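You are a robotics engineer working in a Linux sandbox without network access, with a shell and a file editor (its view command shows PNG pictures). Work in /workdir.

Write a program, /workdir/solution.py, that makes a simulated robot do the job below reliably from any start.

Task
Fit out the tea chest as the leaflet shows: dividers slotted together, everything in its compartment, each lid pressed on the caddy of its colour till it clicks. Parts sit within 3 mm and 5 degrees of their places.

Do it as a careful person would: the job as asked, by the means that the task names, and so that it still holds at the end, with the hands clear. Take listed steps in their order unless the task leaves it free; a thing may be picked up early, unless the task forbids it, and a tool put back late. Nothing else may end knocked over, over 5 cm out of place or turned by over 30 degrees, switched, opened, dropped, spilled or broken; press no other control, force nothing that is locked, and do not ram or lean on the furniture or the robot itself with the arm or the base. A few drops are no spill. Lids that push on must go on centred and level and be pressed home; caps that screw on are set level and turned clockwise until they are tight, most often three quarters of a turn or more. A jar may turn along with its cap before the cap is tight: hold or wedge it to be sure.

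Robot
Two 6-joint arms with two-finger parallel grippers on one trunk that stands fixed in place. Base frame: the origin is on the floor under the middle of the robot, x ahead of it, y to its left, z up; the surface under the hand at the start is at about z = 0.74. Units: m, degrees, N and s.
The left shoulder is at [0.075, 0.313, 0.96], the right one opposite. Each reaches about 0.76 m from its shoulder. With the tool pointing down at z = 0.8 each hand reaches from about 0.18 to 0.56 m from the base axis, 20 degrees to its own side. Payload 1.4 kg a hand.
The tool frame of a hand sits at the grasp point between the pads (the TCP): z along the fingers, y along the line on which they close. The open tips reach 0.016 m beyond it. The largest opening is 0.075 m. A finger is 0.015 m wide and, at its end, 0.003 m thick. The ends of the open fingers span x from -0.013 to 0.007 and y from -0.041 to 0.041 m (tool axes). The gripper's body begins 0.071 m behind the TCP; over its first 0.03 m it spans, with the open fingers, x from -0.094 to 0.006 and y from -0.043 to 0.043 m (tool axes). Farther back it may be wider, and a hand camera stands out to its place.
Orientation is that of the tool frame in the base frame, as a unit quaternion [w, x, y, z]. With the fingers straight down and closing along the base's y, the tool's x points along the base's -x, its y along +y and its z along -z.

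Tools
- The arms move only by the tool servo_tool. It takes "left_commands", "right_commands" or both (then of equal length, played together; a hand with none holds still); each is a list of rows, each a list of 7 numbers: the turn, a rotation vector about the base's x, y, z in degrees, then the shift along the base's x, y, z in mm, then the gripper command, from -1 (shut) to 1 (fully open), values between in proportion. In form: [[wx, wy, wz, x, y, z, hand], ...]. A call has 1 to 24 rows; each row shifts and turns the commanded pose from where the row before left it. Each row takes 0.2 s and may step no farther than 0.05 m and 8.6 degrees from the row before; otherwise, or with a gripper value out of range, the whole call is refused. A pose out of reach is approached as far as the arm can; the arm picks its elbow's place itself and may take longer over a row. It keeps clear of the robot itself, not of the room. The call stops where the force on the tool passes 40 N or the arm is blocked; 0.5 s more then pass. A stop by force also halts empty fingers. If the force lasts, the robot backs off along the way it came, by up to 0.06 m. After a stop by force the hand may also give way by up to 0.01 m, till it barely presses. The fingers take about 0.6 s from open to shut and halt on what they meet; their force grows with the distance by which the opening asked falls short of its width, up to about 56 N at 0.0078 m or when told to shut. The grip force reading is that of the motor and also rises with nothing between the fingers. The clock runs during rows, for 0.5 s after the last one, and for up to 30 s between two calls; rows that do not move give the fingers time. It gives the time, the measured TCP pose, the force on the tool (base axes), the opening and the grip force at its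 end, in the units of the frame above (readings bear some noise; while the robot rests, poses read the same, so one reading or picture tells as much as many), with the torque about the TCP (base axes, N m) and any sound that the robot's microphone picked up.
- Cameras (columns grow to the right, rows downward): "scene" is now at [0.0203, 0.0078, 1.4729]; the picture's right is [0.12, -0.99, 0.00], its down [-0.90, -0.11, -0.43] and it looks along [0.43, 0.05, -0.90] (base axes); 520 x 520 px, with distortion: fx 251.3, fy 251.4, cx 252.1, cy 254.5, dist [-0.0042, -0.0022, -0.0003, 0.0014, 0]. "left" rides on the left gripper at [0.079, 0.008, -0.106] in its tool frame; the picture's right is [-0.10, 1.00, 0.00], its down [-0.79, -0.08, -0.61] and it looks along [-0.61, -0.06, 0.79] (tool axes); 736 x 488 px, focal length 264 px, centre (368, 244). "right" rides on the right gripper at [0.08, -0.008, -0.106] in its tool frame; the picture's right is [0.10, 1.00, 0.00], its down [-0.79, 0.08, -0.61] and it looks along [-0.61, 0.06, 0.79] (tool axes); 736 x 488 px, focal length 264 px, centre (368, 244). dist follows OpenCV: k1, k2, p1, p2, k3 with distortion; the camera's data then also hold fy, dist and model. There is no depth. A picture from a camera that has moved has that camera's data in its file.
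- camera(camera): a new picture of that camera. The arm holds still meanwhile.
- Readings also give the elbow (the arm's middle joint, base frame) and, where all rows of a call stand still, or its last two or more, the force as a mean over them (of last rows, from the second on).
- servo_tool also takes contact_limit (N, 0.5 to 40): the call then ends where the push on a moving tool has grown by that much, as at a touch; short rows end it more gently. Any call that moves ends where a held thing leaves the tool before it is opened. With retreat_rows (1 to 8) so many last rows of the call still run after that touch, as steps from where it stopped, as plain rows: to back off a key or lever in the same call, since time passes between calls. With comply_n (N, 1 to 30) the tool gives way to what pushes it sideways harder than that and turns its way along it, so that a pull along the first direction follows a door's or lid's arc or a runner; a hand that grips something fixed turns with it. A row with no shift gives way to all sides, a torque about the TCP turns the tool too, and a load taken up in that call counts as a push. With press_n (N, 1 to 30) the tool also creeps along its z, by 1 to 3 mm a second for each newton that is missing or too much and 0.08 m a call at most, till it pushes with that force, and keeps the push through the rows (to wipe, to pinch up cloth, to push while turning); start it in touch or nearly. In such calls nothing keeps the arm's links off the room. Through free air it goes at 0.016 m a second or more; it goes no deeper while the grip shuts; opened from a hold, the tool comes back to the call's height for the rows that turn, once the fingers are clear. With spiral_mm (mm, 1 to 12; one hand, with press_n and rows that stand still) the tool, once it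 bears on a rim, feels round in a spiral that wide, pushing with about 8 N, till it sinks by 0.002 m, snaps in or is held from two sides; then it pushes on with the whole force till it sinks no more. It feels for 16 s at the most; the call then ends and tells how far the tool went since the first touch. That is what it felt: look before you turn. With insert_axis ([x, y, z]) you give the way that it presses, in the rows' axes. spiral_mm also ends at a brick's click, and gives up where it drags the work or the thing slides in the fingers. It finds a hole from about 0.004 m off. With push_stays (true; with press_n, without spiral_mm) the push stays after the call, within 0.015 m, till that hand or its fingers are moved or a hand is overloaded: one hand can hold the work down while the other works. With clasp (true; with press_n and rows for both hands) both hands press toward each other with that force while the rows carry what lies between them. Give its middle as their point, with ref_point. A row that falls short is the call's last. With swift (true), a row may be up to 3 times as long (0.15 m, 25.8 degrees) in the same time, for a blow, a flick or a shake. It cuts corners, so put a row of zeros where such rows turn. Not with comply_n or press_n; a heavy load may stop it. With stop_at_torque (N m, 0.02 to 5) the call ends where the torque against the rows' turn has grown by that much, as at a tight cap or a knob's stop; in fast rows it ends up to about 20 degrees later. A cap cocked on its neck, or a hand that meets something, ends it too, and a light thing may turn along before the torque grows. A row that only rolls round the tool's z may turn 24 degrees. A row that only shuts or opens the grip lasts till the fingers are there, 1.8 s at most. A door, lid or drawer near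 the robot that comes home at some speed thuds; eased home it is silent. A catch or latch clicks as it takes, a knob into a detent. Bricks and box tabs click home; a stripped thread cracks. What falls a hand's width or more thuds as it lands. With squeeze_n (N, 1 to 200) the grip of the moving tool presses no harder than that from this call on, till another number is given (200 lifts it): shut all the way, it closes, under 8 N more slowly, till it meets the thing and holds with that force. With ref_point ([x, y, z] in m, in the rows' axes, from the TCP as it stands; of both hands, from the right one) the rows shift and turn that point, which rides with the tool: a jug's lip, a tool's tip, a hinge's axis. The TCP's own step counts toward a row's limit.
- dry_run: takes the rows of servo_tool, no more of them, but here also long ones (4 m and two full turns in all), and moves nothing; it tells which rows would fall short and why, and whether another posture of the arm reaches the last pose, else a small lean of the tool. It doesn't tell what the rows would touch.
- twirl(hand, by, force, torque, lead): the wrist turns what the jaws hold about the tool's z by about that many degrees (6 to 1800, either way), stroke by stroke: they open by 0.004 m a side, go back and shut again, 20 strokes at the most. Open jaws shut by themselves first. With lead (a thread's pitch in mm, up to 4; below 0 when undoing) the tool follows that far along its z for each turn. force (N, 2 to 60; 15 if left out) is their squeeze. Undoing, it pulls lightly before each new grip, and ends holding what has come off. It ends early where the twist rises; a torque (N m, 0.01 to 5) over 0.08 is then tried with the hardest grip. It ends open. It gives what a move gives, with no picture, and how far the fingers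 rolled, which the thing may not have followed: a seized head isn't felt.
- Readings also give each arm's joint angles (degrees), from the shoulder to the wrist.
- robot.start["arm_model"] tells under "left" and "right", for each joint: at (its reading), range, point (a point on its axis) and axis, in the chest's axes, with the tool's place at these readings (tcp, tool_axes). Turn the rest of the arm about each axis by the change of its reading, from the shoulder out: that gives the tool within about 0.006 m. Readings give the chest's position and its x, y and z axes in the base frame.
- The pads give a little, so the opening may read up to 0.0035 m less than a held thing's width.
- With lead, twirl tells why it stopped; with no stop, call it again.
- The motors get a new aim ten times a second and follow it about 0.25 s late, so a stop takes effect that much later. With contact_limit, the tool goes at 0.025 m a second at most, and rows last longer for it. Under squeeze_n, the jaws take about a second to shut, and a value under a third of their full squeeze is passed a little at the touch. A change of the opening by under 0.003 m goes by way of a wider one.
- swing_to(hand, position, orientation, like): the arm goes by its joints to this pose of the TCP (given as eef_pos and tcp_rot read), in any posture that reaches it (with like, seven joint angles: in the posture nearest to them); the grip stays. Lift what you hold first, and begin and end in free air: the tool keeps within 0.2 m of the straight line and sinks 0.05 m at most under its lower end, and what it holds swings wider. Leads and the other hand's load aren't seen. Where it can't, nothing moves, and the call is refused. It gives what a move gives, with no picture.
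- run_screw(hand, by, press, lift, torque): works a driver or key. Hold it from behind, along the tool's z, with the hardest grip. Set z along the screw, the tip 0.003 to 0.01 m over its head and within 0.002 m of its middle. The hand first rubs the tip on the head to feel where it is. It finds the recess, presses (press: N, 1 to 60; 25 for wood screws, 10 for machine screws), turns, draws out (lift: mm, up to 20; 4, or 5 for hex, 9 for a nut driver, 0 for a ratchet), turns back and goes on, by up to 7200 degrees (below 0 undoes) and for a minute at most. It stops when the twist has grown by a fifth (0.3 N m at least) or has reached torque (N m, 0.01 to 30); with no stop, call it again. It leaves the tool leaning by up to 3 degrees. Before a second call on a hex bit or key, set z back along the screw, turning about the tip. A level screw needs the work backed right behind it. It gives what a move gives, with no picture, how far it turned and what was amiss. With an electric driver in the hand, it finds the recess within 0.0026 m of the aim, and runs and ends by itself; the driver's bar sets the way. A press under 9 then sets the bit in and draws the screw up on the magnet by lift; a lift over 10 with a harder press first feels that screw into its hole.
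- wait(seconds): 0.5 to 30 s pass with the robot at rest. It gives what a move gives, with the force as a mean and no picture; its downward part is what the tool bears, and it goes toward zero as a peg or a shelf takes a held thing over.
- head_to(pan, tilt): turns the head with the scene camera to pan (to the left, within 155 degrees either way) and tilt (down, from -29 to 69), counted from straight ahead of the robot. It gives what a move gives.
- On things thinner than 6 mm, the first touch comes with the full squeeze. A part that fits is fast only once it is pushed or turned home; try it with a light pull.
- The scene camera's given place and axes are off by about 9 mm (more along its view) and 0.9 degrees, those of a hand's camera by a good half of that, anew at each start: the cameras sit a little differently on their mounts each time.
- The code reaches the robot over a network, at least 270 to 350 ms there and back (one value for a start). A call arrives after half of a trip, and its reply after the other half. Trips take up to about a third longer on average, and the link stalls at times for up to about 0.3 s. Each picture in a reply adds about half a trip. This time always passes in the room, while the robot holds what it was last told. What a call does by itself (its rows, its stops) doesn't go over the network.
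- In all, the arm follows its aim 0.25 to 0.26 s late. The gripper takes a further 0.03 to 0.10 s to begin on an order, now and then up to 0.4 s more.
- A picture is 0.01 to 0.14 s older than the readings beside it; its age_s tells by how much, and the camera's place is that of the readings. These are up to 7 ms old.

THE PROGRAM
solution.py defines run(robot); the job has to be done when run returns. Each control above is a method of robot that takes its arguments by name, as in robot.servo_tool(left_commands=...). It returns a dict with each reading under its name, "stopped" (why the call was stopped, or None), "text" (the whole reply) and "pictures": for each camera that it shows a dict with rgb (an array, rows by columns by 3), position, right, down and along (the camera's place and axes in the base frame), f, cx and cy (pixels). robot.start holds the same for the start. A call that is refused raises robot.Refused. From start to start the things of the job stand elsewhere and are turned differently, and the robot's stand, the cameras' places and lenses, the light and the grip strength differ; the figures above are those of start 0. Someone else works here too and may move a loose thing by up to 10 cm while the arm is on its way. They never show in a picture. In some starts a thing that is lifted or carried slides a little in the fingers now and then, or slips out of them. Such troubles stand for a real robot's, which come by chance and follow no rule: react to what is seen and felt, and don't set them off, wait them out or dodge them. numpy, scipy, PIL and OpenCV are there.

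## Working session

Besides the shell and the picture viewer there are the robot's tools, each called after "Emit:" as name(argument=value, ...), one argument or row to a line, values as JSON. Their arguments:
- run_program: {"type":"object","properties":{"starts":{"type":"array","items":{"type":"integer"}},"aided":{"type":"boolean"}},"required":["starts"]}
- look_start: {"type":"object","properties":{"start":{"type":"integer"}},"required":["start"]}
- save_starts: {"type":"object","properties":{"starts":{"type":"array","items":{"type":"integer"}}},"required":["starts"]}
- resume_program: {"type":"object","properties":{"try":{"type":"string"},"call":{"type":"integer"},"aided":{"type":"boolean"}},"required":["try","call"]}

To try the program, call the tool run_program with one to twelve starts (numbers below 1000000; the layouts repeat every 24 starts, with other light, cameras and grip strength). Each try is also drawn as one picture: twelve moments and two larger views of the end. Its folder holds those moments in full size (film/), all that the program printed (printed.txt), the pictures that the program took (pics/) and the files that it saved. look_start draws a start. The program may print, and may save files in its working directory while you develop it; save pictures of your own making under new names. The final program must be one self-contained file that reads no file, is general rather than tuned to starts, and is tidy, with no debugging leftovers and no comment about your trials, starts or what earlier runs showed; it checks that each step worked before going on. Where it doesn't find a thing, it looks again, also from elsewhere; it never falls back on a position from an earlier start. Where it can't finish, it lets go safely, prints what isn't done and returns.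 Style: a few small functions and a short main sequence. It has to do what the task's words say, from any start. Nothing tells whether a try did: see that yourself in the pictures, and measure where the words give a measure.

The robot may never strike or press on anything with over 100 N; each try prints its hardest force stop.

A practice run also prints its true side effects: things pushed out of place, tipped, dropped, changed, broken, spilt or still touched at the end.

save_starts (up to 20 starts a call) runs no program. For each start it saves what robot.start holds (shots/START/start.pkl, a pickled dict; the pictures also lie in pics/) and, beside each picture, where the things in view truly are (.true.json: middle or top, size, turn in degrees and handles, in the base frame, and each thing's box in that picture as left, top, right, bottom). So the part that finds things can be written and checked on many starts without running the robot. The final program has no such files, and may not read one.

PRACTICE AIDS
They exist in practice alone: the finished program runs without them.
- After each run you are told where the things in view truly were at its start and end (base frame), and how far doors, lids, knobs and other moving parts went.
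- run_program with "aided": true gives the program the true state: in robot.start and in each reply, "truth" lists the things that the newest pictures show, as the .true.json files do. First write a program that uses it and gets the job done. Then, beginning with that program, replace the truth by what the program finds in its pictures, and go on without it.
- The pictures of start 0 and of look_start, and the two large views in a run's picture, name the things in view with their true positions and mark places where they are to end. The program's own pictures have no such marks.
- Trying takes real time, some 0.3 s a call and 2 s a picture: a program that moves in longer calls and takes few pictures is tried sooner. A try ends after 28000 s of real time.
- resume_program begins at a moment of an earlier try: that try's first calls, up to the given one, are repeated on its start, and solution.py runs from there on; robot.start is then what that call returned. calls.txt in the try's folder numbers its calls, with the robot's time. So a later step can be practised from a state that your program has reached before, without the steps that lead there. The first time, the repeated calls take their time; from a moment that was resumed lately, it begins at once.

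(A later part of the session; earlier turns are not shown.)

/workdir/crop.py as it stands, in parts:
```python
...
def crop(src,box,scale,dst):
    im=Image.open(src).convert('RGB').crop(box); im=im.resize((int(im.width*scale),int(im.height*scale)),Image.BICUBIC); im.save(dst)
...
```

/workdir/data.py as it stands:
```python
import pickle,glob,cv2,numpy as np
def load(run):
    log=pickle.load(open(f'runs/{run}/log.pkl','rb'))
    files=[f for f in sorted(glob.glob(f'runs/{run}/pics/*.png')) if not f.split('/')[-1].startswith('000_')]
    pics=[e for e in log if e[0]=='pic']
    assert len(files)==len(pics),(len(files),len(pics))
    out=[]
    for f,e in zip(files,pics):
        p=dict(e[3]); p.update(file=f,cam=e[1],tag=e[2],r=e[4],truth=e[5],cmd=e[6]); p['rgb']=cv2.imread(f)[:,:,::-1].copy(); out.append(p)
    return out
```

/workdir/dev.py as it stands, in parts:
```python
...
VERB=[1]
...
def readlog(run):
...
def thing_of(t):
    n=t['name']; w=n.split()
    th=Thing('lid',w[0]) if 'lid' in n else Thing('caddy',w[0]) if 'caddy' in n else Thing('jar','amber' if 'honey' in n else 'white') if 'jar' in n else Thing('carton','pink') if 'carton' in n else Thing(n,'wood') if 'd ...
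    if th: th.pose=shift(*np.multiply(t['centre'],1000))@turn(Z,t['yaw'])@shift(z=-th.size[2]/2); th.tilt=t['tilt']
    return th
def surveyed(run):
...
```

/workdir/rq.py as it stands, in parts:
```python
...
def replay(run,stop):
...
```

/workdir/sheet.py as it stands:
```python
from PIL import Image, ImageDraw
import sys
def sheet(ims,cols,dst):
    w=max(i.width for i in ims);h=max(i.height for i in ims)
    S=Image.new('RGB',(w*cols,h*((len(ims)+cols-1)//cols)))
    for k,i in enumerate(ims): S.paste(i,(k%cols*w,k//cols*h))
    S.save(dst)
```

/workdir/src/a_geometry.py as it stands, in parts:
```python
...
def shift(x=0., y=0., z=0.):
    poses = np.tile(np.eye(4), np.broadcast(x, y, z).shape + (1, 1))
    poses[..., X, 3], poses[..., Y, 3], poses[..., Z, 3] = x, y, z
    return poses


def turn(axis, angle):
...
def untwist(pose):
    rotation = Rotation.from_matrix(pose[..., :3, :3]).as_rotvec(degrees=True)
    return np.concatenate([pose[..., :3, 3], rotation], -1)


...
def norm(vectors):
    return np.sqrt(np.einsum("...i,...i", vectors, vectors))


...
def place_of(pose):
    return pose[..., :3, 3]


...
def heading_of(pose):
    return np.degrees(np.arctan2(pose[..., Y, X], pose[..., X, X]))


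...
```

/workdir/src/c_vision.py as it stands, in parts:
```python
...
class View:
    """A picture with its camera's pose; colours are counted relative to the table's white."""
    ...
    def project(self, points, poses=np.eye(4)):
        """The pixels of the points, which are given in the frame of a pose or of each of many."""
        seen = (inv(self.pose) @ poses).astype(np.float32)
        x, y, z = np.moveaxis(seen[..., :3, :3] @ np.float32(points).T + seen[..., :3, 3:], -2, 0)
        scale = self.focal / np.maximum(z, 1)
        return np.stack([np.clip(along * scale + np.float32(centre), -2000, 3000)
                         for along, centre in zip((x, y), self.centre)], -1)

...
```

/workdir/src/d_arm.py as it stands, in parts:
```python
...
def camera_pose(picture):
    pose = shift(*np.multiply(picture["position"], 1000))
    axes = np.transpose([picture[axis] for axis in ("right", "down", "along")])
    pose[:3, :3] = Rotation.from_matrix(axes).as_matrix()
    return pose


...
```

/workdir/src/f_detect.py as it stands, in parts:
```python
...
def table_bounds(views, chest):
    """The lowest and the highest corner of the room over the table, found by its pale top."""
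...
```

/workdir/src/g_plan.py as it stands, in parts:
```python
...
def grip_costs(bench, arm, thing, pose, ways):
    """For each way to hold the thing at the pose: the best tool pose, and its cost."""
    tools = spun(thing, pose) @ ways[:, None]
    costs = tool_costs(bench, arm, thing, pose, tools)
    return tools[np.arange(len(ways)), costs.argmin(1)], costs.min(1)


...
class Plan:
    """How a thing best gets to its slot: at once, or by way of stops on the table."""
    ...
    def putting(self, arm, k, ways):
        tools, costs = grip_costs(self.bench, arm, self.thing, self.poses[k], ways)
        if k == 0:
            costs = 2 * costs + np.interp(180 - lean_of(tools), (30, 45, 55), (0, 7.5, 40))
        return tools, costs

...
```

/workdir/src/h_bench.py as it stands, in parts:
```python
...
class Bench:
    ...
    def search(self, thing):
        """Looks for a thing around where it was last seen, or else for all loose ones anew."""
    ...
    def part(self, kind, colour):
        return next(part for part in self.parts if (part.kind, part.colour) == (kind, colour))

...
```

```bash
cd /workdir; cat rq.py; grep -n "p10[7-9] \|p11[0-9] \|p12[01] " runs/019_start35/out.txt | grep -v "nudge\|examine\|survey" | cut -c1-200
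```

```text
# rq.py run stop : replays a run up to a call, and pickles the bench (without the robot) to /tmp/b_<run>_<stop>.pkl
import sys,pickle,dev,types
from dev import Replay,End,np
def replay(run,stop):
    src=open(f'runs/{run}/solution.py').read().split('import pickle, time, traceback')[0]
    m=types.ModuleType('m'); exec(src,m.__dict__); R=Replay(run,stop); B=[]
    m.LOG=m.TRUTH=m.SHOW=lambda *a:0; m.MODE=lambda s:s
    _b=m.Bench.__init__
    def binit(s,r): _b(s,r); B.append(s)
    m.Bench.__init__=binit
    try: m.run(R)
    except End: pass
    return m,B[0]
526:[290 p107 t523]   chest left [ 0.38  0.36 -0.69 -0.25  0.11  0.08] q 0.89 shown 0.79 [0.32 0.32 0.32 0.1  0.12 0.1 ]
532:[295 p107 t529] release [-0.01 -0.23  1.59  0.14 -0.02 -0.07]
533:[297 p107 t532]   move left 5 miss [-0.01 -0.35 -0.26 -0.19  0.17 -0.05] F [-0.1, -0.1, -1.1]
534:[298 p108 t532]   chest left [-0.67 -0.94  0.12 -0.28  0.2  -0.17] q 0.93 shown 0.83 [0.32 0.32 0.32 0.11 0.13 0.1 ]
535:[298 p108 t532]   standing green caddy [ 28.97 112.17   7.81  -0.     0.02 -34.28] q 0.68 0.48 shown 0.71
536:[298 p108 t532] TRUTH stowed green caddy [ 28.97 112.17   7.81  -0.     0.02 -34.28] [('long divider', [0.513, 0.032, 0.767], -90.0, 0), ('green tea caddy', [0.542, 0.144, 0.778], -156.0, 0), ('gr
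537:[298 p108 t532] DONE green caddy at y = 112 mm 2 1.00
538:[298 p108 t532] PLAN yellow caddy at y = 56 mm right 9.33
539:[299 p108 t539]   move left 19 miss [-0.6  -0.21  1.54  0.34 -0.03 -0.18] F [1.7, 0.5, 1.1]
540:[300 p108 t543]   move right 13 miss [ 1.86 -2.39 -0.55 -0.3  -0.07 -0.06] F [5.0, -1.0, -0.7]
541:[301 p109 t543]   sight yellow caddy [-2.26 -1.24  1.2  -0.53  0.63 -1.33] q 0.93 0.35 shown 1.00 [0.35 0.33 0.46 0.19 0.18 3.41]
542:[301 p109 t543] take yellow caddy right 9.33 tilt 4.86 5.00 at [ 472.09 -375.79  748.78   -0.11    0.16   -4.91]
543:[302 p109 t545]   move right 2 miss [-2.17  2.85 -1.49  0.42  0.64 -0.  ] F [-0.3, 0.2, 1.4]
544:[303 p110 t545]   sight yellow caddy [ 0.29  0.25 -0.02 -0.16 -0.01 -0.98] q 0.92 0.40 shown 1.00 [0.35 0.32 0.43 0.18 0.18 3.77]
547:[306 p110 t550]   move right 4 miss [-0.58 -0.77  1.01 -0.1  -0.12 -0.13] F [-0.9, 0.6, 0.9]
548:[307 p110 t552] gripped yellow caddy 44.30 [-0.76 -0.97 -0.39 -0.08 -0.01 -0.36]
549:[307 p110 t552] destination False [333.46  31.71 740.    -0.     0.    50.  ] tilt 5.02 margin 36.36
550:[308 p110 t558]   move right 23 miss [-1.66  0.52 -1.64  0.18  0.08  0.09] F [-0.5, 0.6, 0.1]
551:[309 p110 t560]   lean right miss [ 1.87 -1.51  2.31 -0.06  0.11 -0.25] F [0.8, 1.2, 1.1] [0.0, -0.05, -0.02]
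552:[311 p110 t564]   move right 6 miss [ 2.62 -0.4   1.31 -0.1  -0.3  -0.09] F [0.2, -0.5, 0.0]
553:[311 p110 t564] PLAN yellow caddy at y = 56 mm left 5.23
554:[312 p110 t571]   move right 22 miss [-0.96 -1.45  0.75 -0.28  0.19 -0.29] F [1.6, -0.3, 1.0]
555:[313 p110 t576]   move left 17 miss [ 0.45 -1.73  0.19 -0.01 -0.39 -0.22] F [-0.5, 0.6, 0.3]
556:[314 p111 t576]   sight yellow caddy [ 0.14  0.1  -1.87  2.76 -1.09  0.02] q 0.72 0.52 shown 0.73 [0.36 0.36 0.67 0.39 0.36 3.99]
557:[314 p111 t576] take yellow caddy left 5.18 tilt 17.24 20.00 at [335.37  30.23 738.13   2.11  -2.22  50.01]
558:[315 p111 t578]   move left 2 miss [ 0.12  2.12 -0.67  0.19  0.22  0.05] F [2.2, -0.5, -0.2]
559:[316 p112 t578]   sight yellow caddy [ 2.19  0.79  0.63  0.96 -1.71 -0.14] q 0.67 0.48 shown 0.74 [0.34 0.39 0.56 0.55 0.26 3.98]
560:[317 p112 t581]   move left 4 miss [ 0.04 -0.04  1.01 -0.07  0.09 -0.06] F [1.1, 0.8, 0.4]
561:[318 p112 t583] gripped yellow caddy 44.40 [ 0.35 -0.53  0.6   0.07  0.15  0.14]
562:[318 p112 t583] destination True [ 536.56   87.15  747.75   -0.37   -0.23 -135.29] tilt 19.72 margin 13.38
563:[320 p112 t592]   move left 36 miss [-1.87 -0.82 -6.31  0.36  0.96  0.12] F [3.3, -2.0, -0.3]
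564:[321 p113 t592]   chest left [ 3.68 -0.12  0.54  0.13 -0.12  0.1 ] q 0.90 shown 0.50 [0.34 0.32 0.34 0.14 0.2  0.11]
565:[321 p113 t592]   load yellow caddy [-2.49 -0.7   1.65  0.12 -3.34  0.05] q 0.65 0.43 shown 0.74 [0.38 0.33 0.47 0.4  0.23 0.58]
566:[321 p113 t592] TRUTH held yellow caddy [  18.06   51.77   82.54   -5.47   -1.08 -135.07] [('long divider', [0.513, 0.032, 0.767], -90.0, 0), ('yellow tea caddy', [0.537, 0.088, 0.858], -99.0, 5)]
567:[322 p113 t595]   move left 3 miss [ 0.95  0.52  4.07 -0.47 -0.31 -0.11] F [0.6, -0.2, 0.8]
568:[323 p114 t595]   chest left [-0.48 -0.35  0.24  0.16 -0.01 -0.01] q 0.91 shown 0.45 [0.34 0.32 0.33 0.13 0.2  0.11]
569:[323 p114 t595]   load yellow caddy [ 0.23 -0.37 -0.58  0.26 -0.06  0.12] q 0.62 0.48 shown 0.74 [0.39 0.33 0.48 0.43 0.24 0.58]
570:[323 p114 t595] TRUTH held yellow caddy [  29.78   54.85   57.38    0.21   -0.81 -135.31] [('long divider', [0.513, 0.032, 0.767], -90.0, 0), ('yellow tea caddy', [0.547, 0.091, 0.833], -99.0, 9)]
573:[326 p114 t600]   lean left miss [ 0.23  0.29  6.42  0.23 -0.16  0.17] F [-2.2, 0.7, 6.2] [-0.01, 0.18, -0.03]
574:[327 p114 t601]   move left 3 miss [ 3.69  0.7  24.61  1.19 -1.93  0.3 ] F [-2.1, 0.7, 7.3]
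575:[328 p115 t601]   chest left [ 4.12  2.39 -1.39 -0.08  0.12 -0.61] q 0.98 shown 0.46 [0.33 0.32 0.33 0.12 0.18 0.11]
577:[330 p115 t604] release [-10.46  12.16  29.32   3.16   4.65   0.71]
578:[330 p115 t604] SETBACK the yellow caddy has not come down to its seat
579:[331 p115 t606]   move left 6 miss [ -6.38   1.49 -29.37  -0.18   2.65  -0.31] F [-0.2, 0.0, -1.8]
580:[331 p115 t606] destination True [ 544.39   88.76  746.47   -0.18   -0.04 -136.15] tilt 23.31 margin 12.37
581:[332 p115 t610]   move left 5 miss [-0.42 -2.16  0.62 -0.85  0.31 -0.05] F [-2.4, 1.2, -1.8]
582:[333 p116 t610]   chest left [ 7.29  3.08  1.72  0.29 -0.15 -1.72] q 0.37 shown 0.50 [0.47 0.34 0.44 0.19 0.45 0.13]
583:[333 p116 t610]   chest left [12.48  3.5   0.01 -0.19 -0.01 -3.9 ] q 0.90 shown 0.51 [0.34 0.32 0.34 0.14 0.23 0.11]
584:[333 p116 t610]   load yellow caddy [-0.27 -0.58  0.58  0.24  0.06  0.12] q 0.62 0.47 shown 0.74 [0.38 0.33 0.48 0.42 0.24 0.58]
585:[333 p116 t610] TRUTH held yellow caddy [  11.77   49.63   91.46   -0.74   -0.88 -131.61] [('long divider', [0.529, 0.036, 0.767], -95.0, 0), ('yellow tea caddy', [0.549, 0.089, 0.867], -100.0, 8)
586:[334 p116 t613]   move left 4 miss [-0.27  1.16 -1.08  0.03  0.03  0.06] F [0.9, -0.8, 0.3]
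587:[335 p117 t613]   chest left [ 0.04 -0.05  0.1   0.12  0.05  0.09] q 0.95 shown 0.44 [0.34 0.32 0.33 0.13 0.19 0.11]
588:[335 p117 t613]   load yellow caddy [ 0.38 -0.56 -0.78  0.21 -0.02  0.11] q 0.63 0.47 shown 0.74 [0.39 0.33 0.5  0.42 0.24 0.58]
589:[335 p117 t613] TRUTH held yellow caddy [  28.2    56.96   51.33    0.02   -0.7  -135.37] [('long divider', [0.529, 0.036, 0.767], -95.0, 0), ('yellow tea caddy', [0.566, 0.094, 0.827], -103.0, 8)
596:[342 p117 t622]   lean left miss [-0.55  0.87  7.41  0.17 -0.11  0.25] F [2.6, -2.6, 3.5] [0.01, 0.23, -0.03]
597:[343 p117 t624]   move left 3 miss [ 4.99  0.89 25.04  0.84 -2.37  0.55] F [-1.1, 0.0, 6.6]
598:[344 p118 t624]   chest left [ 5.16  1.87 -1.19 -0.13  0.26 -1.39] q 0.87 shown 0.44 [0.33 0.32 0.33 0.12 0.19 0.11]
600:[346 p118 t627] release [-10.57  10.45  30.01   2.7    4.42   0.76]
601:[346 p118 t627] SETBACK the yellow caddy has not come down to its seat
602:[347 p118 t629]   move left 7 miss [ -8.16   2.29 -28.14   0.61   3.59  -0.62] F [2.6, -0.6, -0.3]
603:[347 p118 t629] destination True [567.19  90.7  746.56   0.13   0.3   91.04] tilt 23.52 margin 12.39
604:[349 p118 t641]   move left 43 miss [ 2.89 -0.98 -1.9   0.6   0.82  0.12] F [14.3, -2.7, 0.1]
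605:[350 p119 t641]   chest left [ 0.61 -1.46  1.02 -0.41 -0.22 -1.28] q 0.89 shown 0.57 [0.33 0.32 0.34 0.14 0.22 0.12]
606:[350 p119 t641]   load yellow caddy [ 0.87 -0.31 -0.78 -0.17  3.02 -0.06] q 0.54 0.45 shown 0.76 [0.39 0.33 0.5  0.35 0.22 0.57]
607:[350 p119 t641] TRUTH held yellow caddy [23.4  54.4  86.5  -0.01  3.46 98.42] [('long divider', [0.537, 0.042, 0.767], -97.0, 0), ('yellow tea caddy', [0.569, 0.09, 0.861], 128.0, 8)]
608:[351 p119 t644]   move left 4 miss [-2.69  0.64 -0.05  0.09  0.74  0.29] F [4.0, -0.2, -1.4]
609:[352 p120 t644]   chest left [ 0.1   0.14  1.22 -0.54 -1.33 -0.03] q 0.91 shown 0.42 [0.34 0.33 0.35 0.16 0.23 0.12]
610:[352 p120 t644]   load yellow caddy [ 2.45 -0.21 -1.59  0.53  6.86  0.17] q 0.70 0.40 shown 1.00 [0.36 0.32 0.46 0.25 0.18 0.58]
611:[352 p120 t644] TRUTH held yellow caddy [26.22 47.48 54.08 -4.68  5.94 97.26] [('long divider', [0.537, 0.042, 0.767], -97.0, 0), ('yellow tea caddy', [0.569, 0.09, 0.826], 127.0, 5)]
615:[356 p120 t650]   lean left miss [-2.09  1.07 -7.38  0.42  0.54  0.04] F [-0.8, 0.0, -0.6] [0.03, 0.04, -0.04]
616:[357 p120 t652]   move left 3 miss [-1.01  0.97 -1.13  0.34  0.12 -0.08] F [-9.1, 2.6, 0.8]
617:[358 p121 t652]   chest left [-0.75  0.71 -0.05 -0.56 -0.84  0.12] q 0.95 shown 0.39 [0.33 0.32 0.33 0.13 0.17 0.11]
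619:[359 p121 t653] release [-0.05  0.48  2.15  0.09 -0.39  0.05]
620:[361 p121 t657]   move left 5 miss [ 1.17  0.02  3.94 -0.25 -0.54  0.21] F [-2.3, 1.2, -1.2]
```

```bash
cd /workdir; cat > tt.py <<'E'
from rq import *
m,b=replay('019_start35',313)
np.set_printoptions(precision=1,suppress=True,linewidth=200)
slot=[s for s in b.slots if (s.kind,s.colour)==('caddy','yellow')][0]; th=b.part('caddy','yellow'); p=m.Plan(b,th,slot)
for arm in b.arms:
    print(arm.name,len(arm.tried))
    t,c=m.grip_costs(b,arm,th,th.pose,p.ways); t2,c2=p.putting(arm,0,p.ways)
    print(np.arange(-40,71,5)); print(c[:23]); print(c2[:23]); print(m.heading_of(t2[:23]))
for x in b.parts: print(x,None if x.pose is None else m.untwist(x.pose))
E
timeout 500 python3 tt.py 2>&1 | tail -40; grep -h " take " runs/019_*/out.txt | grep -v divider | wc -l
```

```text
left 0
[-40 -35 -30 -25 -20 -15 -10  -5   0   5  10  15  20  25  30  35  40  45  50  55  60  65  70]
[1.5 1.1 0.8 0.7 0.5 0.4 0.3 0.2 0.  0.  0.1 0.2 0.3 0.4 0.6 0.8 1.  1.3 1.6 2.  2.4 2.8 inf]
[12.9  8.8  5.5  4.8  4.7  5.3  6.1  7.3  9.  17.5 28.1  6.2  5.4  5.5  4.9  7.2  9.5 12.9 29.5 48.8 49.6 50.3  inf]
[  44.8   44.7   44.7   44.7   44.7   44.7   44.7  -95.3   44.7   44.7   54.7  144.8  144.8  134.9  134.9 -135.3 -135.2 -135.2 -135.2  125.2 -155.  -154.9   54.7]
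right 2
[-40 -35 -30 -25 -20 -15 -10  -5   0   5  10  15  20  25  30  35  40  45  50  55  60  65  70]
[2.2 2.1 1.  0.7 0.5 0.4 0.4 0.3 0.3 0.2 0.3 0.3 0.4 0.6 0.7 0.9 1.2 1.4 1.6 1.9 2.3 2.7 inf]
[ inf  inf  inf  inf  inf  inf  inf  inf  inf  inf  inf  inf  inf  inf  inf  8.8  9.  12.4 29.1 47.5 49.3 50.1  inf]
[  54.7   54.7   54.7   54.7   54.7   54.7   54.7   54.7   54.7   54.7   54.7   54.7   54.7   54.7   54.7 -135.3 -135.2 -135.2 -135.2 -145.1 -145.1 -154.9   54.7]
wood long divider [508.4  31.2 748.1  -0.4  -0.1 -90.1]
wood short divider [508.6 115.2 747.7  -0.3   0.2  -0.1]
wood short divider [508.5  59.2 748.   -0.3   0.2  -0.1]
wood short divider [508.4   3.2 748.3  -0.3   0.2  -0.1]
wood short divider [508.2 -52.8 748.5  -0.3   0.2  -0.1]
green caddy [537.7 143.3 747.3  -0.3   0.1 -34.4]
yellow caddy [335.2  30.1 740.   -0.    0.   50. ]
red caddy [ 309.6 -443.2  737.4    0.3   -0.8  -14.3]
blue caddy [ 595.  -199.2  747.7   -0.1    0.4   13. ]
purple caddy [ 674.6 -386.7  740.3    0.4    0.     3.6]
green lid [ 310.3 -173.4  740.2   -0.3  -11.1   -9.4]
yellow lid [ 598.8 -403.   742.1    0.1    0.1   11.4]
red lid [ 446.6 -199.8  746.4   -0.1    0.2   -4.3]
blue lid [ 370.  -324.5  746.8   -0.     0.     9.5]
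purple lid [ 388.8 -410.9  745.1   18.4   -5.3   29.1]
pink carton [523.7 426.3 744.9   0.8  -2.9  52.9]
amber jar [609.1 430.4 742.9  -0.5   0.7   7.4]
white jar [712.4 447.5 736.7   0.4  -0.   -0.6]
white jar [ 725.2 -142.7  765.7    8.9 -118.3 -129.8]
amber jar [518.9 345.9 749.5   3.   -2.5  13.9]
258
```

```bash
cd /workdir; cat > ts3.py <<'E'
import glob,re,numpy as np
R=[]
for f in sorted(glob.glob('runs/019_*/out.txt')):
    L=[l for l in open(f).read().split('\n') if 'nudge' not in l and 'TRUTH' not in l]
    for i,l in enumerate(L):
        if '  lean ' in l and ' load ' in L[i-1] and 'lid' not in L[i-1] and 'divider' not in L[i-1]:
            z=float(l.split('miss [')[1].split()[2]); z2=float(L[i+1].split('miss [')[1].split()[2]) if 'move' in L[i+1] else np.nan
            R.append((z,z2,f.split('/')[1],l.split(']')[0]))
R.sort(); print(len(R)); print(R[:3]); print(*R[-10:],sep='\n'); print(sorted([r[1] for r in R])[-8:])
E
python3 ts3.py; grep -h " take " runs/019_*/out.txt | grep -v divider | awk '{for(i=1;i<=NF;i++) if($i=="tilt") print $(i+2)}' | sort -n | uniq -c | tr '\n' ';'
```

```text
102
[(-7.38, -1.13, '019_start35', '[356 p120 t650'), (-6.0, -2.58, '019_start51', '[372 p118 t706'), (-4.68, 1.7, '019_start51', '[661 p183 t1202')]
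(3.09, 3.45, '019_start51', '[232 p85 t458')
(3.11, 5.0, '019_start48', '[296 p102 t550')
(3.27, 4.55, '019_start82', '[687 p186 t1256')
(3.44, 3.13, '019_start37', '[315 p105 t620')
(4.06, 8.63, '019_start48', '[270 p96 t510')
(4.08, 3.84, '019_start76', '[631 p204 t1142')
(5.35, 5.83, '019_start53', '[398 p119 t734')
(6.42, 24.61, '019_start35', '[326 p114 t600')
(7.41, 25.04, '019_start35', '[342 p117 t622')
(7.55, 3.85, '019_start49', '[822 p232 t1649')
[4.55, 4.6, 5.0, 5.14, 5.83, 8.63, 24.61, 25.04]
      1 0.00;     11 5.00;     23 10.00;     42 15.00;     42 20.00;     42 25.00;     43 30.00;      8 35.00;     13 40.00;     12 45.00;      3 50.00;      4 55.00;      4 60.00;      5 65.00;      1 70.00;      1 72.00;      1 95.00;      1 115.00;      1 135.00;
```

```bash
cd /workdir; grep "examine white jar" runs/019_start35/out.txt | cut -c1-150 | head -60; grep "bounds\|error right" -A1 runs/019_start35/out.txt | cut -c1-250 | head; python3 - <<'E'
import pickle,numpy as np
L=pickle.load(open('/workdir/layouts.pkl','rb')); print(type(L), len(L)); 
k=list(L)[0] if isinstance(L,dict) else 0
print(k, L[k] if not isinstance(L[k],dict) else list(L[k].items())[:3])
E
```

```text
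[57 p26 t130] examine white jar False [699.34 443.29 778.8 ] 0.66 [712.39 447.29 765.65   0.42  -0.04  -0.55]
[57 p26 t130] examine white jar False [ 327.81 -400.16  778.8 ] 0 
[57 p26 t130] examine white jar False [684.28 416.26 778.8 ] 0 
[57 p26 t130] examine white jar False [ 669.22 -351.5   778.8 ] 0 
[57 p26 t130] examine white jar False [ 629.05 -378.53  778.8 ] 0 
[57 p26 t130] examine white jar False [769.63 167.55 778.8 ] 0.28 [762.13 177.92 766.13  -7.44  -2.45  -1.33]
[57 p26 t130] examine white jar False [669.22 459.51 778.8 ] 0 
[57 p26 t130] examine white jar False [ 689.3  -146.04  778.8 ] 0 
[57 p26 t130] examine white jar True [ 327.81 -400.16  778.8 ] 0.31 [ 302.64 -389.45  769.74   67.88  -62.07  -68.13]
[57 p26 t130] examine white jar True [684.28 416.26 778.8 ] 0 
[57 p26 t130] examine white jar True [ 669.22 -351.5   778.8 ] 0.29 [ 648.16 -338.88  770.42   98.27    4.2     3.2 ]
[57 p26 t130] examine white jar True [ 629.05 -378.53  778.8 ] 0 
[57 p26 t130] examine white jar True [769.63 167.55 778.8 ] 0.36 [736.28 138.08 762.66  16.9  109.56 126.18]
[57 p26 t130] examine white jar True [669.22 459.51 778.8 ] 0.23 [645.75 453.24 764.59  53.98  87.34  88.24]
[57 p26 t130] examine white jar True [ 689.3  -146.04  778.8 ] 0.51 [ 721.56 -114.02  768.29    8.92 -118.29 -129.79]
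[728 p211 t1342] examine white jar False [ 694.32 -146.04  778.8 ] 0.17 [ 720.53 -125.8   783.25    0.2     0.12   -2.21]
[728 p211 t1342] examine white jar False [704.36 -54.13 778.8 ] 0.34 [731.57 -59.18 773.62  10.32   4.12 -12.17]
[728 p211 t1342] examine white jar False [734.48  75.63 778.8 ] 0.41 [741.35  97.76 773.5   14.42   6.6   -5.29]
[728 p211 t1342] examine white jar False [714.4  48.6 778.8] 0.40 [730.74  87.19 781.15   4.77  10.43  -0.41]
[728 p211 t1342] examine white jar False [769.63  81.04 778.8 ] 0.41 [747.06 103.04 769.02  16.28   3.98   1.18]
[728 p211 t1342] examine white jar False [744.52 -43.31 778.8 ] 0.34 [734.68 -57.45 771.34  10.39   4.45 -15.49]
[728 p211 t1342] examine white jar False [814.81  -5.47 778.8 ] 0.24 [816.22 -31.49 773.58   3.23   9.66  -1.8 ]
[728 p211 t1342] examine white jar True [ 694.32 -146.04  778.8 ] 0.46 [ 720.32 -110.58  769.22    7.89 -113.81 -130.73]
[728 p211 t1342] examine white jar True [704.36 -54.13 778.8 ] 0.43 [721.18 -74.04 772.94 104.87  16.19   9.  ]
[728 p211 t1342] examine white jar True [734.48  75.63 778.8 ] 0.39 [ 726.81   93.97  767.75   24.36  -89.37 -122.28]
[728 p211 t1342] examine white jar True [714.4  48.6 778.8] 0.34 [747.01  41.9  767.63  12.87 108.42 130.8 ]
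[728 p211 t1342] examine white jar True [769.63  81.04 778.8 ] 0.45 [732.32 101.1  767.99 108.15  40.49  31.99]
[728 p211 t1342] examine white jar True [744.52 -43.31 778.8 ] 0.44 [ 780.12  -36.34  779.52   27.04 -103.   -132.51]
[728 p211 t1342] examine white jar True [814.81  -5.47 778.8 ] 0.45 [ 817.08  -20.15  753.44   18.07 -100.33 -127.14]
[740 p216 t1392] examine white jar False [ 689.3  -151.45  778.8 ] 0 
[740 p216 t1392] examine white jar False [739.5   81.04 778.8 ] 0.34 [740.87  95.21 773.95  10.67   4.46   2.53]
[740 p216 t1392] examine white jar False [699.34 -54.13 778.8 ] 0.29 [731.98 -59.77 773.72   7.41   9.77 -13.17]
[740 p216 t1392] examine white jar False [709.38  43.19 778.8 ] 0.34 [729.94  82.69 782.94  10.85  -1.     0.93]
[740 p216 t1392] examine white jar False [774.65  91.85 778.8 ] 0.36 [742.33  96.57 773.03  11.84   3.34   0.24]
[740 p216 t1392] examine white jar False [739.5  -43.31 778.8 ] 0.33 [744.37 -10.4  779.01   2.25  13.77  -2.57]
[740 p216 t1392] examine white jar False [ 739.5  -129.82  778.8 ] 0.29 [ 760.98 -107.53  773.13   -2.19   -0.8     2.32]
[740 p216 t1392] examine white jar True [ 689.3  -151.45  778.8 ] 0.48 [ 720.96 -119.12  769.18    9.37 -115.66 -130.37]
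[740 p216 t1392] examine white jar True [739.5   81.04 778.8 ] 0.39 [733.1   97.98 765.81 105.1   34.67  23.71]
[740 p216 t1392] examine white jar True [699.34 -54.13 778.8 ] 0.40 [726.25 -78.52 766.02  72.66 -13.23 -14.93]
[740 p216 t1392] examine white jar True [709.38  43.19 778.8 ] 0.33 [740.64  33.09 768.24  29.23 122.54 103.03]
[740 p216 t1392] examine white jar True [774.65  91.85 778.8 ] 0.45 [741.23 104.01 758.13 104.34  31.53  21.58]
[740 p216 t1392] examine white jar True [739.5  -43.31 778.8 ] 0.44 [ 723.13  -66.59  767.91   14.3   -98.89 -127.98]
[740 p216 t1392] examine white jar True [ 739.5  -129.82  778.8 ] 0.52 [ 720.17 -116.78  768.93    5.54 -119.75 -128.85]
[754 p221 t1454] examine white jar False [ 694.32 -156.85  778.8 ] 0 
[754 p221 t1454] examine white jar False [739.5   81.04 778.8 ] 0.39 [740.61  95.26 774.29  14.16   2.91  -1.65]
[754 p221 t1454] examine white jar False [719.42  54.01 778.8 ] 0.34 [738.91  93.7  775.56  14.18   1.41   3.02]
[754 p221 t1454] examine white jar False [704.36 -54.13 778.8 ] 0.22 [732.78 -55.44 771.34   7.81   3.68 -16.76]
[754 p221 t1454] examine white jar False [739.5  -43.31 778.8 ] 0.28 [751.45  -4.1  771.19   4.83  11.59   3.28]
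[754 p221 t1454] examine white jar False [769.63  97.26 778.8 ] 0.37 [741.32  95.61 773.74  15.63   1.02   2.49]
[754 p221 t1454] examine white jar False [ 739.5  -129.82  778.8 ] 0 
[754 p221 t1454] examine white jar True [ 694.32 -156.85  778.8 ] 0.44 [ 721.67 -118.    767.27   93.61    2.39    1.24]
[754 p221 t1454] examine white jar True [739.5   81.04 778.8 ] 0.46 [731.72  97.95 766.9  107.73  37.74  30.73]
[754 p221 t1454] examine white jar True [719.42  54.01 778.8 ] 0.34 [750.82  54.91 758.48  40.07  72.38  95.51]
[754 p221 t1454] examine white jar True [704.36 -54.13 778.8 ] 0.38 [718.52 -74.08 771.03  78.84 -12.45 -10.89]
[754 p221 t1454] examine white jar True [739.5  -43.31 778.8 ] 0.35 [738.   -68.01 755.4   85.91  -5.47  -1.19]
[754 p221 t1454] examine white jar True [769.63  97.26 778.8 ] 0.38 [811.04  90.35 760.96  11.95 112.28 127.38]
[754 p221 t1454] examine white jar True [ 739.5  -129.82  778.8 ] 0.42 [ 720.41 -106.5   768.52   -0.05 -120.49 -127.73]
[765 p225 t1510] examine white jar False [578.84 237.83 778.8 ] 0 
[765 p225 t1510] examine white jar False [749.55 183.77 778.8 ] 0.26 [742.21 191.37 774.06  -6.08 -11.74  -1.9 ]
[765 p225 t1510] examine white jar False [764.61 156.73 778.8 ] 0.24 [741.05 190.15 767.72   0.11  -0.07  -5.89]
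[30 p14 t67] error right [-0.28 -0.38  0.09  1.04  0.34  1.87  0.16  0.4   0.05 -0.13 -0.02 -0.01 -0.53 -0.63 -2.26 -0.16 -0.88 -0.  ] [2.71 1.94 2.35] [510.65  31.68 740.     0.     0.    -0.08]
[31 p14 t74]   move right 22 miss [-0.09  2.06  0.57  0.01  0.09  0.09] F [0.9, -0.3, 1.4]
--
[57 p26 t130] bounds [[-238. -602.    0.]
 [ 482.  598. 1000.]] missing []
<class 'dict'> 24
0 [{'name': 'long divider', 'centre': [0.488, 0.246, 0.767], 'size': [0.283, 0.004, 0.038], 'yaw': 0.0, 'tilt': 0, 'foot_top_z': [0.748, 0.786], 'box': [201, 241, 249, 307]}, {'name': 'short divider', 'centre': [0.408, 0.288, 0.767], 'size': [0.115, 0.004, 0.038], 'yaw': 0.0, 'tilt': 0, 'foot_top_z': [0.748, 0.786], 'box': [232, 239, 265, 290]}, {'name': 'short divider', 'centre': [0.408, 0.338, 0.767], 'size': [0.115, 0.004, 0.038], 'yaw': 0.0, 'tilt': 0, 'foot_top_z': [0.748, 0.786], 'box': [267, 234, 286, 267]}, {'name': 'short divider', 'centre': [0.408, 0.388, 0.767], 'size': [0.115, 0.004, 0.038], 'yaw': 0.0, 'tilt': 0, 'foot_top_z': [0.748, 0.786], 'box': [316, 250, 328, 300]}, {'name': 'short divider', 'centre': [0.408, 0.438, 0.767], 'size': [0.115, 0.004, 0.038], 'yaw': 0.0, 'tilt': 0, 'foot_top_z': [0.748, 0.786], 'box': [338, 224, 357, 296]}, {'name': 'green tea caddy', 'centre': [0.598, -0.463, 0.77], 'size': [0.046, 0.046, 0.06], 'yaw': -98.0, 'tilt': 0, 'foot_top_z': [0.74, 0.8]}, {'name': 'yellow tea caddy', 'centre': [0.489, -0.365, 0.778], 'size': [0.046, 0.046, 0.06], 'yaw': -10.0, 'tilt': 0, 'foot_top_z': [0.748, 0.808]}, {'name': 'red tea caddy', 'centre': [0.619, -0.389, 0.778], 'size': [0.046, 0.046, 0.06], 'yaw': -2.0, 'tilt': 0, 'foot_top_z': [0.748, 0.808], 'box': [0, 375, 23, 400]}, {'name': 'blue tea caddy', 'centre': [0.776, -0.388, 0.77], 'size': [0.046, 0.046, 0.06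], 'yaw': -66.0, 'tilt': 0, 'foot_top_z': [0.74, 0.8], 'box': [39, 397, 81, 430]}, {'name': 'purple tea caddy', 'centre': [0.528, -0.239, 0.778], 'size': [0.046, 0.046, 0.06], 'yaw': -90.0, 'tilt': 0, 'foot_top_z': [0.748, 0.808], 'box': [0, 339, 47, 380]}, {'name': 'honey jar', 'centre': [0.736, 0.432, 0.769], 'size': [0.042, 0.042, 0.058], 'yaw': -40.0, 'tilt': 0, 'foot_top_z': [0.74, 0.798], 'box': [365, 355, 385, 389]}, {'name': 'creamer jar', 'centre': [0.404, 0.542, 0.769], 'size': [0.042, 0.042, 0.058], 'yaw': -80.0, 'tilt': 0, 'foot_top_z': [0.74, 0.798], 'box': [401, 229, 436, 274]}, {'name': 'pink sugar carton', 'centre': [0.528, 0.323, 0.777], 'size': [0.047, 0.047, 0.058], 'yaw': -145.0, 'tilt': 0, 'foot_top_z': [0.748, 0.806]}, {'name': 'creamer jar', 'centre': [0.704, 0.258, 0.769], 'size': [0.042, 0.042, 0.058], 'yaw': -47.0, 'tilt': 0, 'foot_top_z': [0.74, 0.798]}, {'name': 'honey jar', 'centre': [0.585, 0.536, 0.769], 'size': [0.042, 0.042, 0.058], 'yaw': 177.0, 'tilt': 0, 'foot_top_z': [0.74, 0.798], 'box': [405, 307, 432, 345]}, {'name': 'green caddy lid', 'centre': [0.352, -0.421, 0.753], 'size': [0.049, 0.049, 0.016], 'yaw': -90.0, 'tilt': 13, 'foot_top_z': [0.74, 0.766]}]
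```

```bash
cd /workdir; cat t7all.sh; cat t7.py; sed -n 60,90p dev.py; ls /tmp/sv_*; ls shots | head -30 | tr '\n' ' '
```

```text
R=$(ls /tmp/sv_*.pkl | sed 's/.*sv_//; s/.pkl//' | grep -e "${1:-.}")
echo $R | tr ' ' '\n' | xargs -P2 -I{} sh -c 'V=1 timeout 200 python3 t7.py {} > /tmp/t7_{}.txt 2>&1'
for r in $R; do tail -1 /tmp/t7_$r.txt | cut -c1-400; done
from dev import *
for run in sys.argv[1:]:
    VERB[0]=int(os.environ.get("V",0)); chest,views,T,bounds=pickle.load(open(f'/tmp/sv_{run}.pkl','rb')); P=[Thing(k,c) for k,c,_ in LEAFLET]; t=time.process_time()
    detect(views,P+[chest],P,table_floor(bounds)); out=[]
    for p in P:
        if p.pose is None: out.append(f'**{p} missing'); continue
        C=[(place_of(p.middle())-place_of(t.middle())+[0,0,8*(p.kind=='lid')],t.tilt) for t in T if str(t)==str(p)]
        if C:
            d,tl=min(C,key=lambda d:norm(d[0]))
            if norm(d)>9 or abs(lean_of(p.pose)-tl)>4: out.append('%s %s %d/%d'%(p,np.round(d).astype(int),lean_of(p.pose),tl))
    print(run,'%.0fs'%(time.process_time()-t),out,flush=True)
    pickle.dump((chest.pose,bounds,[(p.kind,p.colour,p.pose) for p in P]),open(f'v/det_{run}.pkl','wb'))
        for t in r.get('truth') or []: T[t['name'],tuple(np.round(t['centre'],2))]=t
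    return list(T.values())
def thing_of(t):
    n=t['name']; w=n.split()
    th=Thing('lid',w[0]) if 'lid' in n else Thing('caddy',w[0]) if 'caddy' in n else Thing('jar','amber' if 'honey' in n else 'white') if 'jar' in n else Thing('carton','pink') if 'carton' in n else Thing(n,'wood') if 'divider' in n else None
    if th: th.pose=shift(*np.multiply(t['centre'],1000))@turn(Z,t['yaw'])@shift(z=-th.size[2]/2); th.tilt=t['tilt']
    return th
def surveyed(run):
    Arm.move=lambda s,p:s.rebase()
    r=Replay(run); arms=[Arm(r,'left',1),Arm(r,'right',-1)]
    for a in arms: a.park()
    chest=find_chest(r); views=calibrate(arms,chest)
    m=re.search(r'p(\d+) t\d+\] bounds',open(f'/workdir/runs/{run}/out.txt').read()) if os.path.exists(f'/workdir/runs/{run}/out.txt') else None
    while len(views)<(int(m[1])-1 if m else 24):
        try: 
            nxt=[e for e in r.log[r.i+1:] if e[0]=='camera' and e[1]['camera']!='scene'][0]
        except IndexError: break
        a=arms[nxt[1]['camera']=='right']; views.append(a.look())
    return r,arms,chest,views
/tmp/sv_008_start25.pkl
/tmp/sv_008_start29.pkl
/tmp/sv_008_start32.pkl
/tmp/sv_008_start39.pkl
/tmp/sv_008_start41.pkl
/tmp/sv_008_start43.pkl
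/tmp/sv_009_start0.pkl
/tmp/sv_009_start2.pkl
/tmp/sv_009_start5.pkl
/tmp/sv_009_start6.pkl
/tmp/sv_012_start0.pkl
/tmp/sv_012_start1.pkl
/tmp/sv_012_start13.pkl
/tmp/sv_012_start2.pkl
/tmp/sv_012_start22.pkl
/tmp/sv_012_start5.pkl
/tmp/sv_012_start6.pkl
/tmp/sv_012_start8.pkl
0 1 10 11 12 13 14 15 16 17 18 19 2 20 21 22 23 3 4 5 6 7 8 9 
```

```bash
cd /workdir; cat > tu.py <<'E'
from dev import *
ims=[]
runs=['019_start%d'%s for s in (35,36,37,48,49,51,53,74,76,82)]+['014_start%d'%s for s in (30,31,47,57,63,67)]
for run in runs:
    L=readlog(run); e=[x for x in L if x[0]=='camera'][0][2]; p=dict(e['pictures']['scene'],rgb=cv2.imread(e['file'])[:,:,::-1].copy())
    txt=open(f'runs/{run}/out.txt').read(); c=np.array(re.search(r'scene chest \[([^\]]*)\]',txt).group(1).split(),float)
    v=View(p,camera_pose(p),1.); C=shift(*c[:3])@turn(Z,c[5]); im=cv2.resize(p['rgb'],None,fx=2,fy=2,interpolation=cv2.INTER_CUBIC)
    for pts in ([(205,-170,0),(205,170,0),(315,170,0),(315,-170,0)],[(-65,-149,45),(-65,149,45),(65,149,45),(65,-149,45)],[(260,-170,200),(260,170,200)]):
        cv2.polylines(im,[np.round(v.project(np.array(pts,float),C)*2).astype(np.int32)],True,(255,0,0),1)
    m=(v.project(np.array([[150.,0,50]]),C)[0]*2).astype(int)
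    ims.append(Image.fromarray(im).crop((m[0]-190,m[1]-140,m[0]+190,m[1]+130)))
sheet(ims,4,'v/a.png')
E
timeout 200 python3 tu.py
```

```text
(no output)
```

View /workdir/v/a.png

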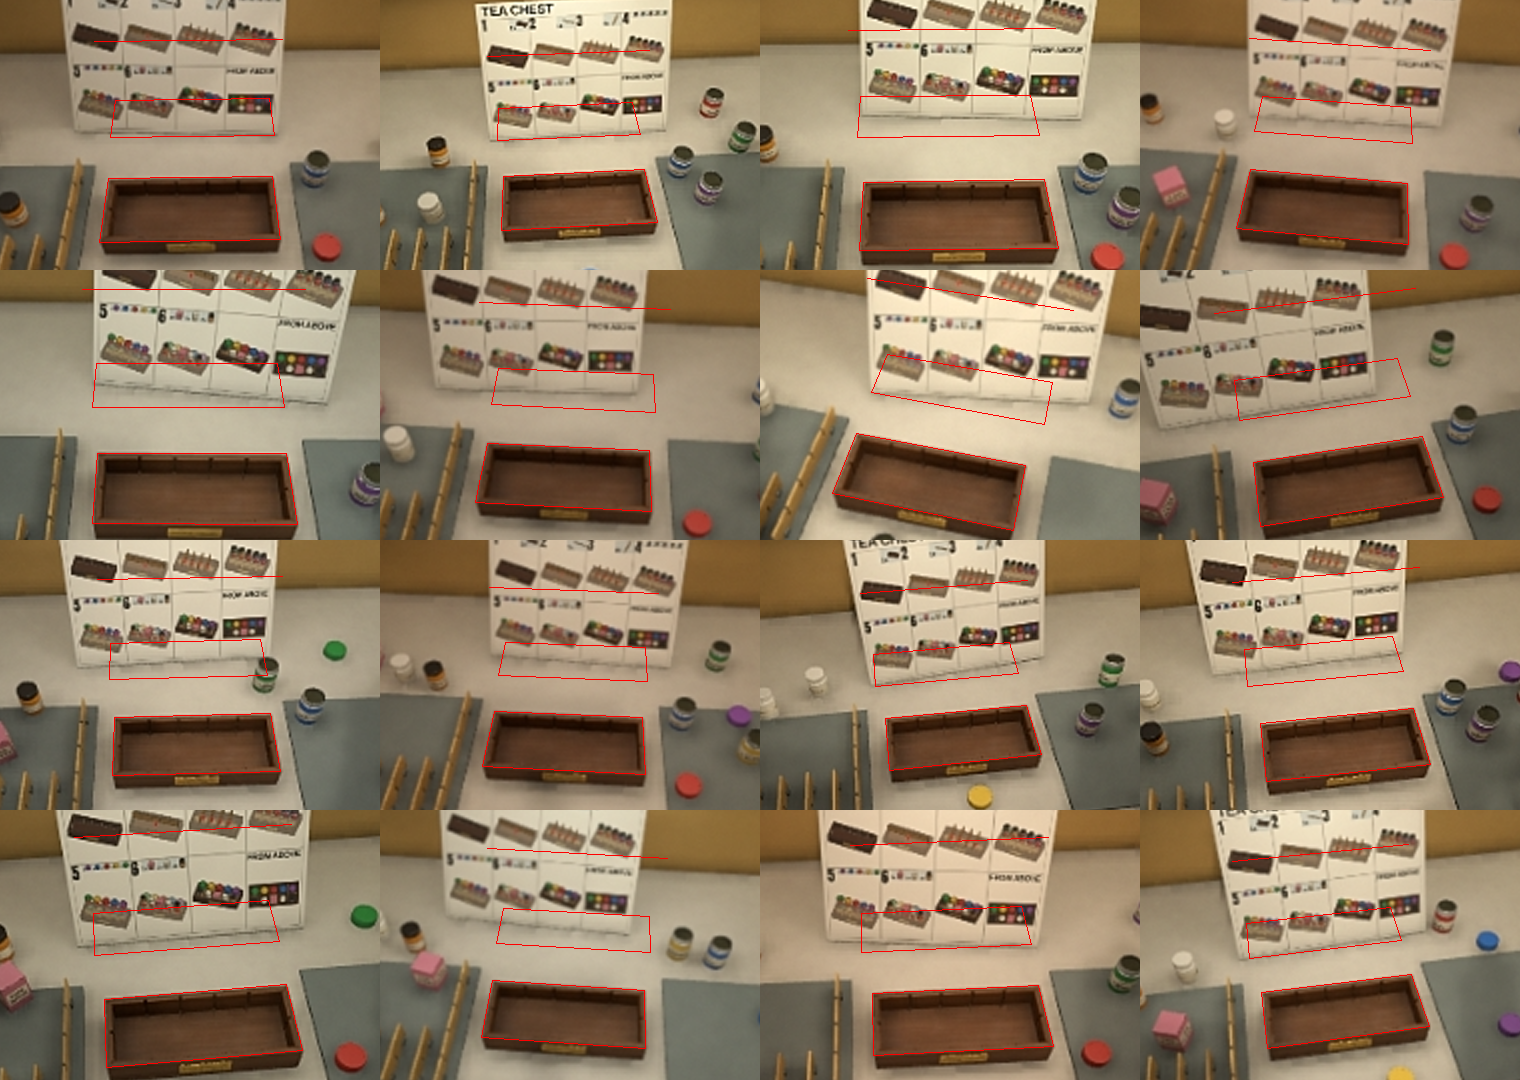

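```bash
cd /workdir; grep -l "sv_" *.py; cat t6.py
```

```text
t7.py
t8.py
t9.py
import sys; sys.argv=sys.argv[:1]
from mock2 import *
from dev import Fit as RealFit
out={}
for k in range(24):
    P=layout(k); s=pickle.load(open(f'shots/{k}/start.pkl','rb')); p=s['pictures']['scene']
    v=View(p,camera_pose(p),white_of(p['rgb'])).patch(); res=[]; out[k]={}
    ld=[q for q in P if q.kind=='long divider'][0]; c=place_of(ld.pose)+[25.5,-213,0]
    for tea in TEAS:
        known=[q for q in P if q.kind=='lid' and q.colour==tea]
        m=(v.map(tea)>.4).astype('u1'); n,lab,st,cen=cv2.connectedComponentsWithStats(m)
        cad=[q for q in P if q.kind=='caddy' and q.colour==tea][0]; best=None
        for i in range(1,n):
            w=v.cast(cen[i],755)
            if st[i,4]<15 or not(c[0]-250<w[0]<870 and -780<w[1]<c[1]-120) or norm(cen[i]-v.project(place_of(cad.middle())[None])[0])<11 or (w[0]>c[0]+170 and w[1]>c[1]-230): continue
            if best is None or st[i,4]>best[0]: best=(st[i,4],w)
        w=place_of(known[0].pose) if known else best and best[1]
        if w is None: res.append(tea+' ?'); continue
        out[k][tea]=w[:2]
        res.append('%s%s %d'%(tea,'*' if known else '',norm((w-shoulder(-1))[:2])))
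    print(k,res)
pickle.dump(out,open('lids.pkl','wb'))
```

```bash
cd /workdir; cat t8.py | head -20; cat > mksv.py <<'E'
from dev import *
VERB[0]=0
for run in sys.argv[1:]:
    r,arms,chest,views=surveyed(run)
    T={}
    for n,k,rep in r.log[:r.i+1]:
        for t in rep.get('truth') or []:
            th=thing_of(t)
            if th and not any(str(o)==str(th) and norm(place_of(o.pose)-place_of(th.pose))<20 for o in T.values()): T[len(T)]=th
    bounds=table_bounds(views,chest)
    for v in views: v.arm=None
    pickle.dump((chest,views,list(T.values()),bounds),open(f'/tmp/sv_{run}.pkl','wb')); print(run,len(views),len(T))
E
for s in "35 36 37 48 49" "51 53 74 76 82"; do (timeout 500 python3 mksv.py $(for k in $s; do echo 019_start$k; done) 2>&1 | tail -6) & done; wait; df -h /tmp | tail -1
```

```text
from dev import *
import dev
cases=[]
for f in sorted(glob.glob('/tmp/sv_*.pkl')):
    chest,views,T,b=pickle.load(open(f,'rb')); P=[Thing(*p) for p in pickle.load(open('v/det_'+f[8:],'rb'))[2]]
    for th in P:
      if th.kind=='jar' and th.pose is not None and (lean_of(th.pose)<4 or lean_of(th.pose)>80):
        S=solids_of(P+[chest],[th])
        for v in best_views(views,th.corners(),S,6):
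            if norm(place_of(v.pose)-place_of(th.pose))>300: continue
            fit=refit(v,th,th.pose,4,S)
            el=abs(unit(apply(inv(fit.pose),place_of(v.pose)))[2])
            if fit.shown>.8 and fit.support>.5 and el<.85: cases.append((fit.view,th,fit.pose))
print(len(cases))
def model(p):
    def edges(eye,colour):
        body, cap, top = ("honey", "dark", "grey") if colour == "amber" else (colour,) * 3
        label = (rim_edges(eye, 21, p['l0'], 1, body, flat=False) + rim_edges(eye, 21, p['l1'], -1, body, flat=False)) if colour == "amber" else []
        return (rim_edges(eye, p['fr'], p['fz'], -1, body, body) + wall_edges(eye, 21, 2, 10, body) + label
            + wall_edges(eye, 21, 11, 31, None) + wall_edges(eye, 21, 32, 39, body)
019_start51 24 16
019_start53 24 17
019_start74 24 16
019_start76 24 16
019_start82 24 16
019_start35 25 16
019_start36 25 16
019_start37 24 16
019_start48 25 16
019_start49 24 16
/dev/vda        252G  8.3G   73G  11% /
```

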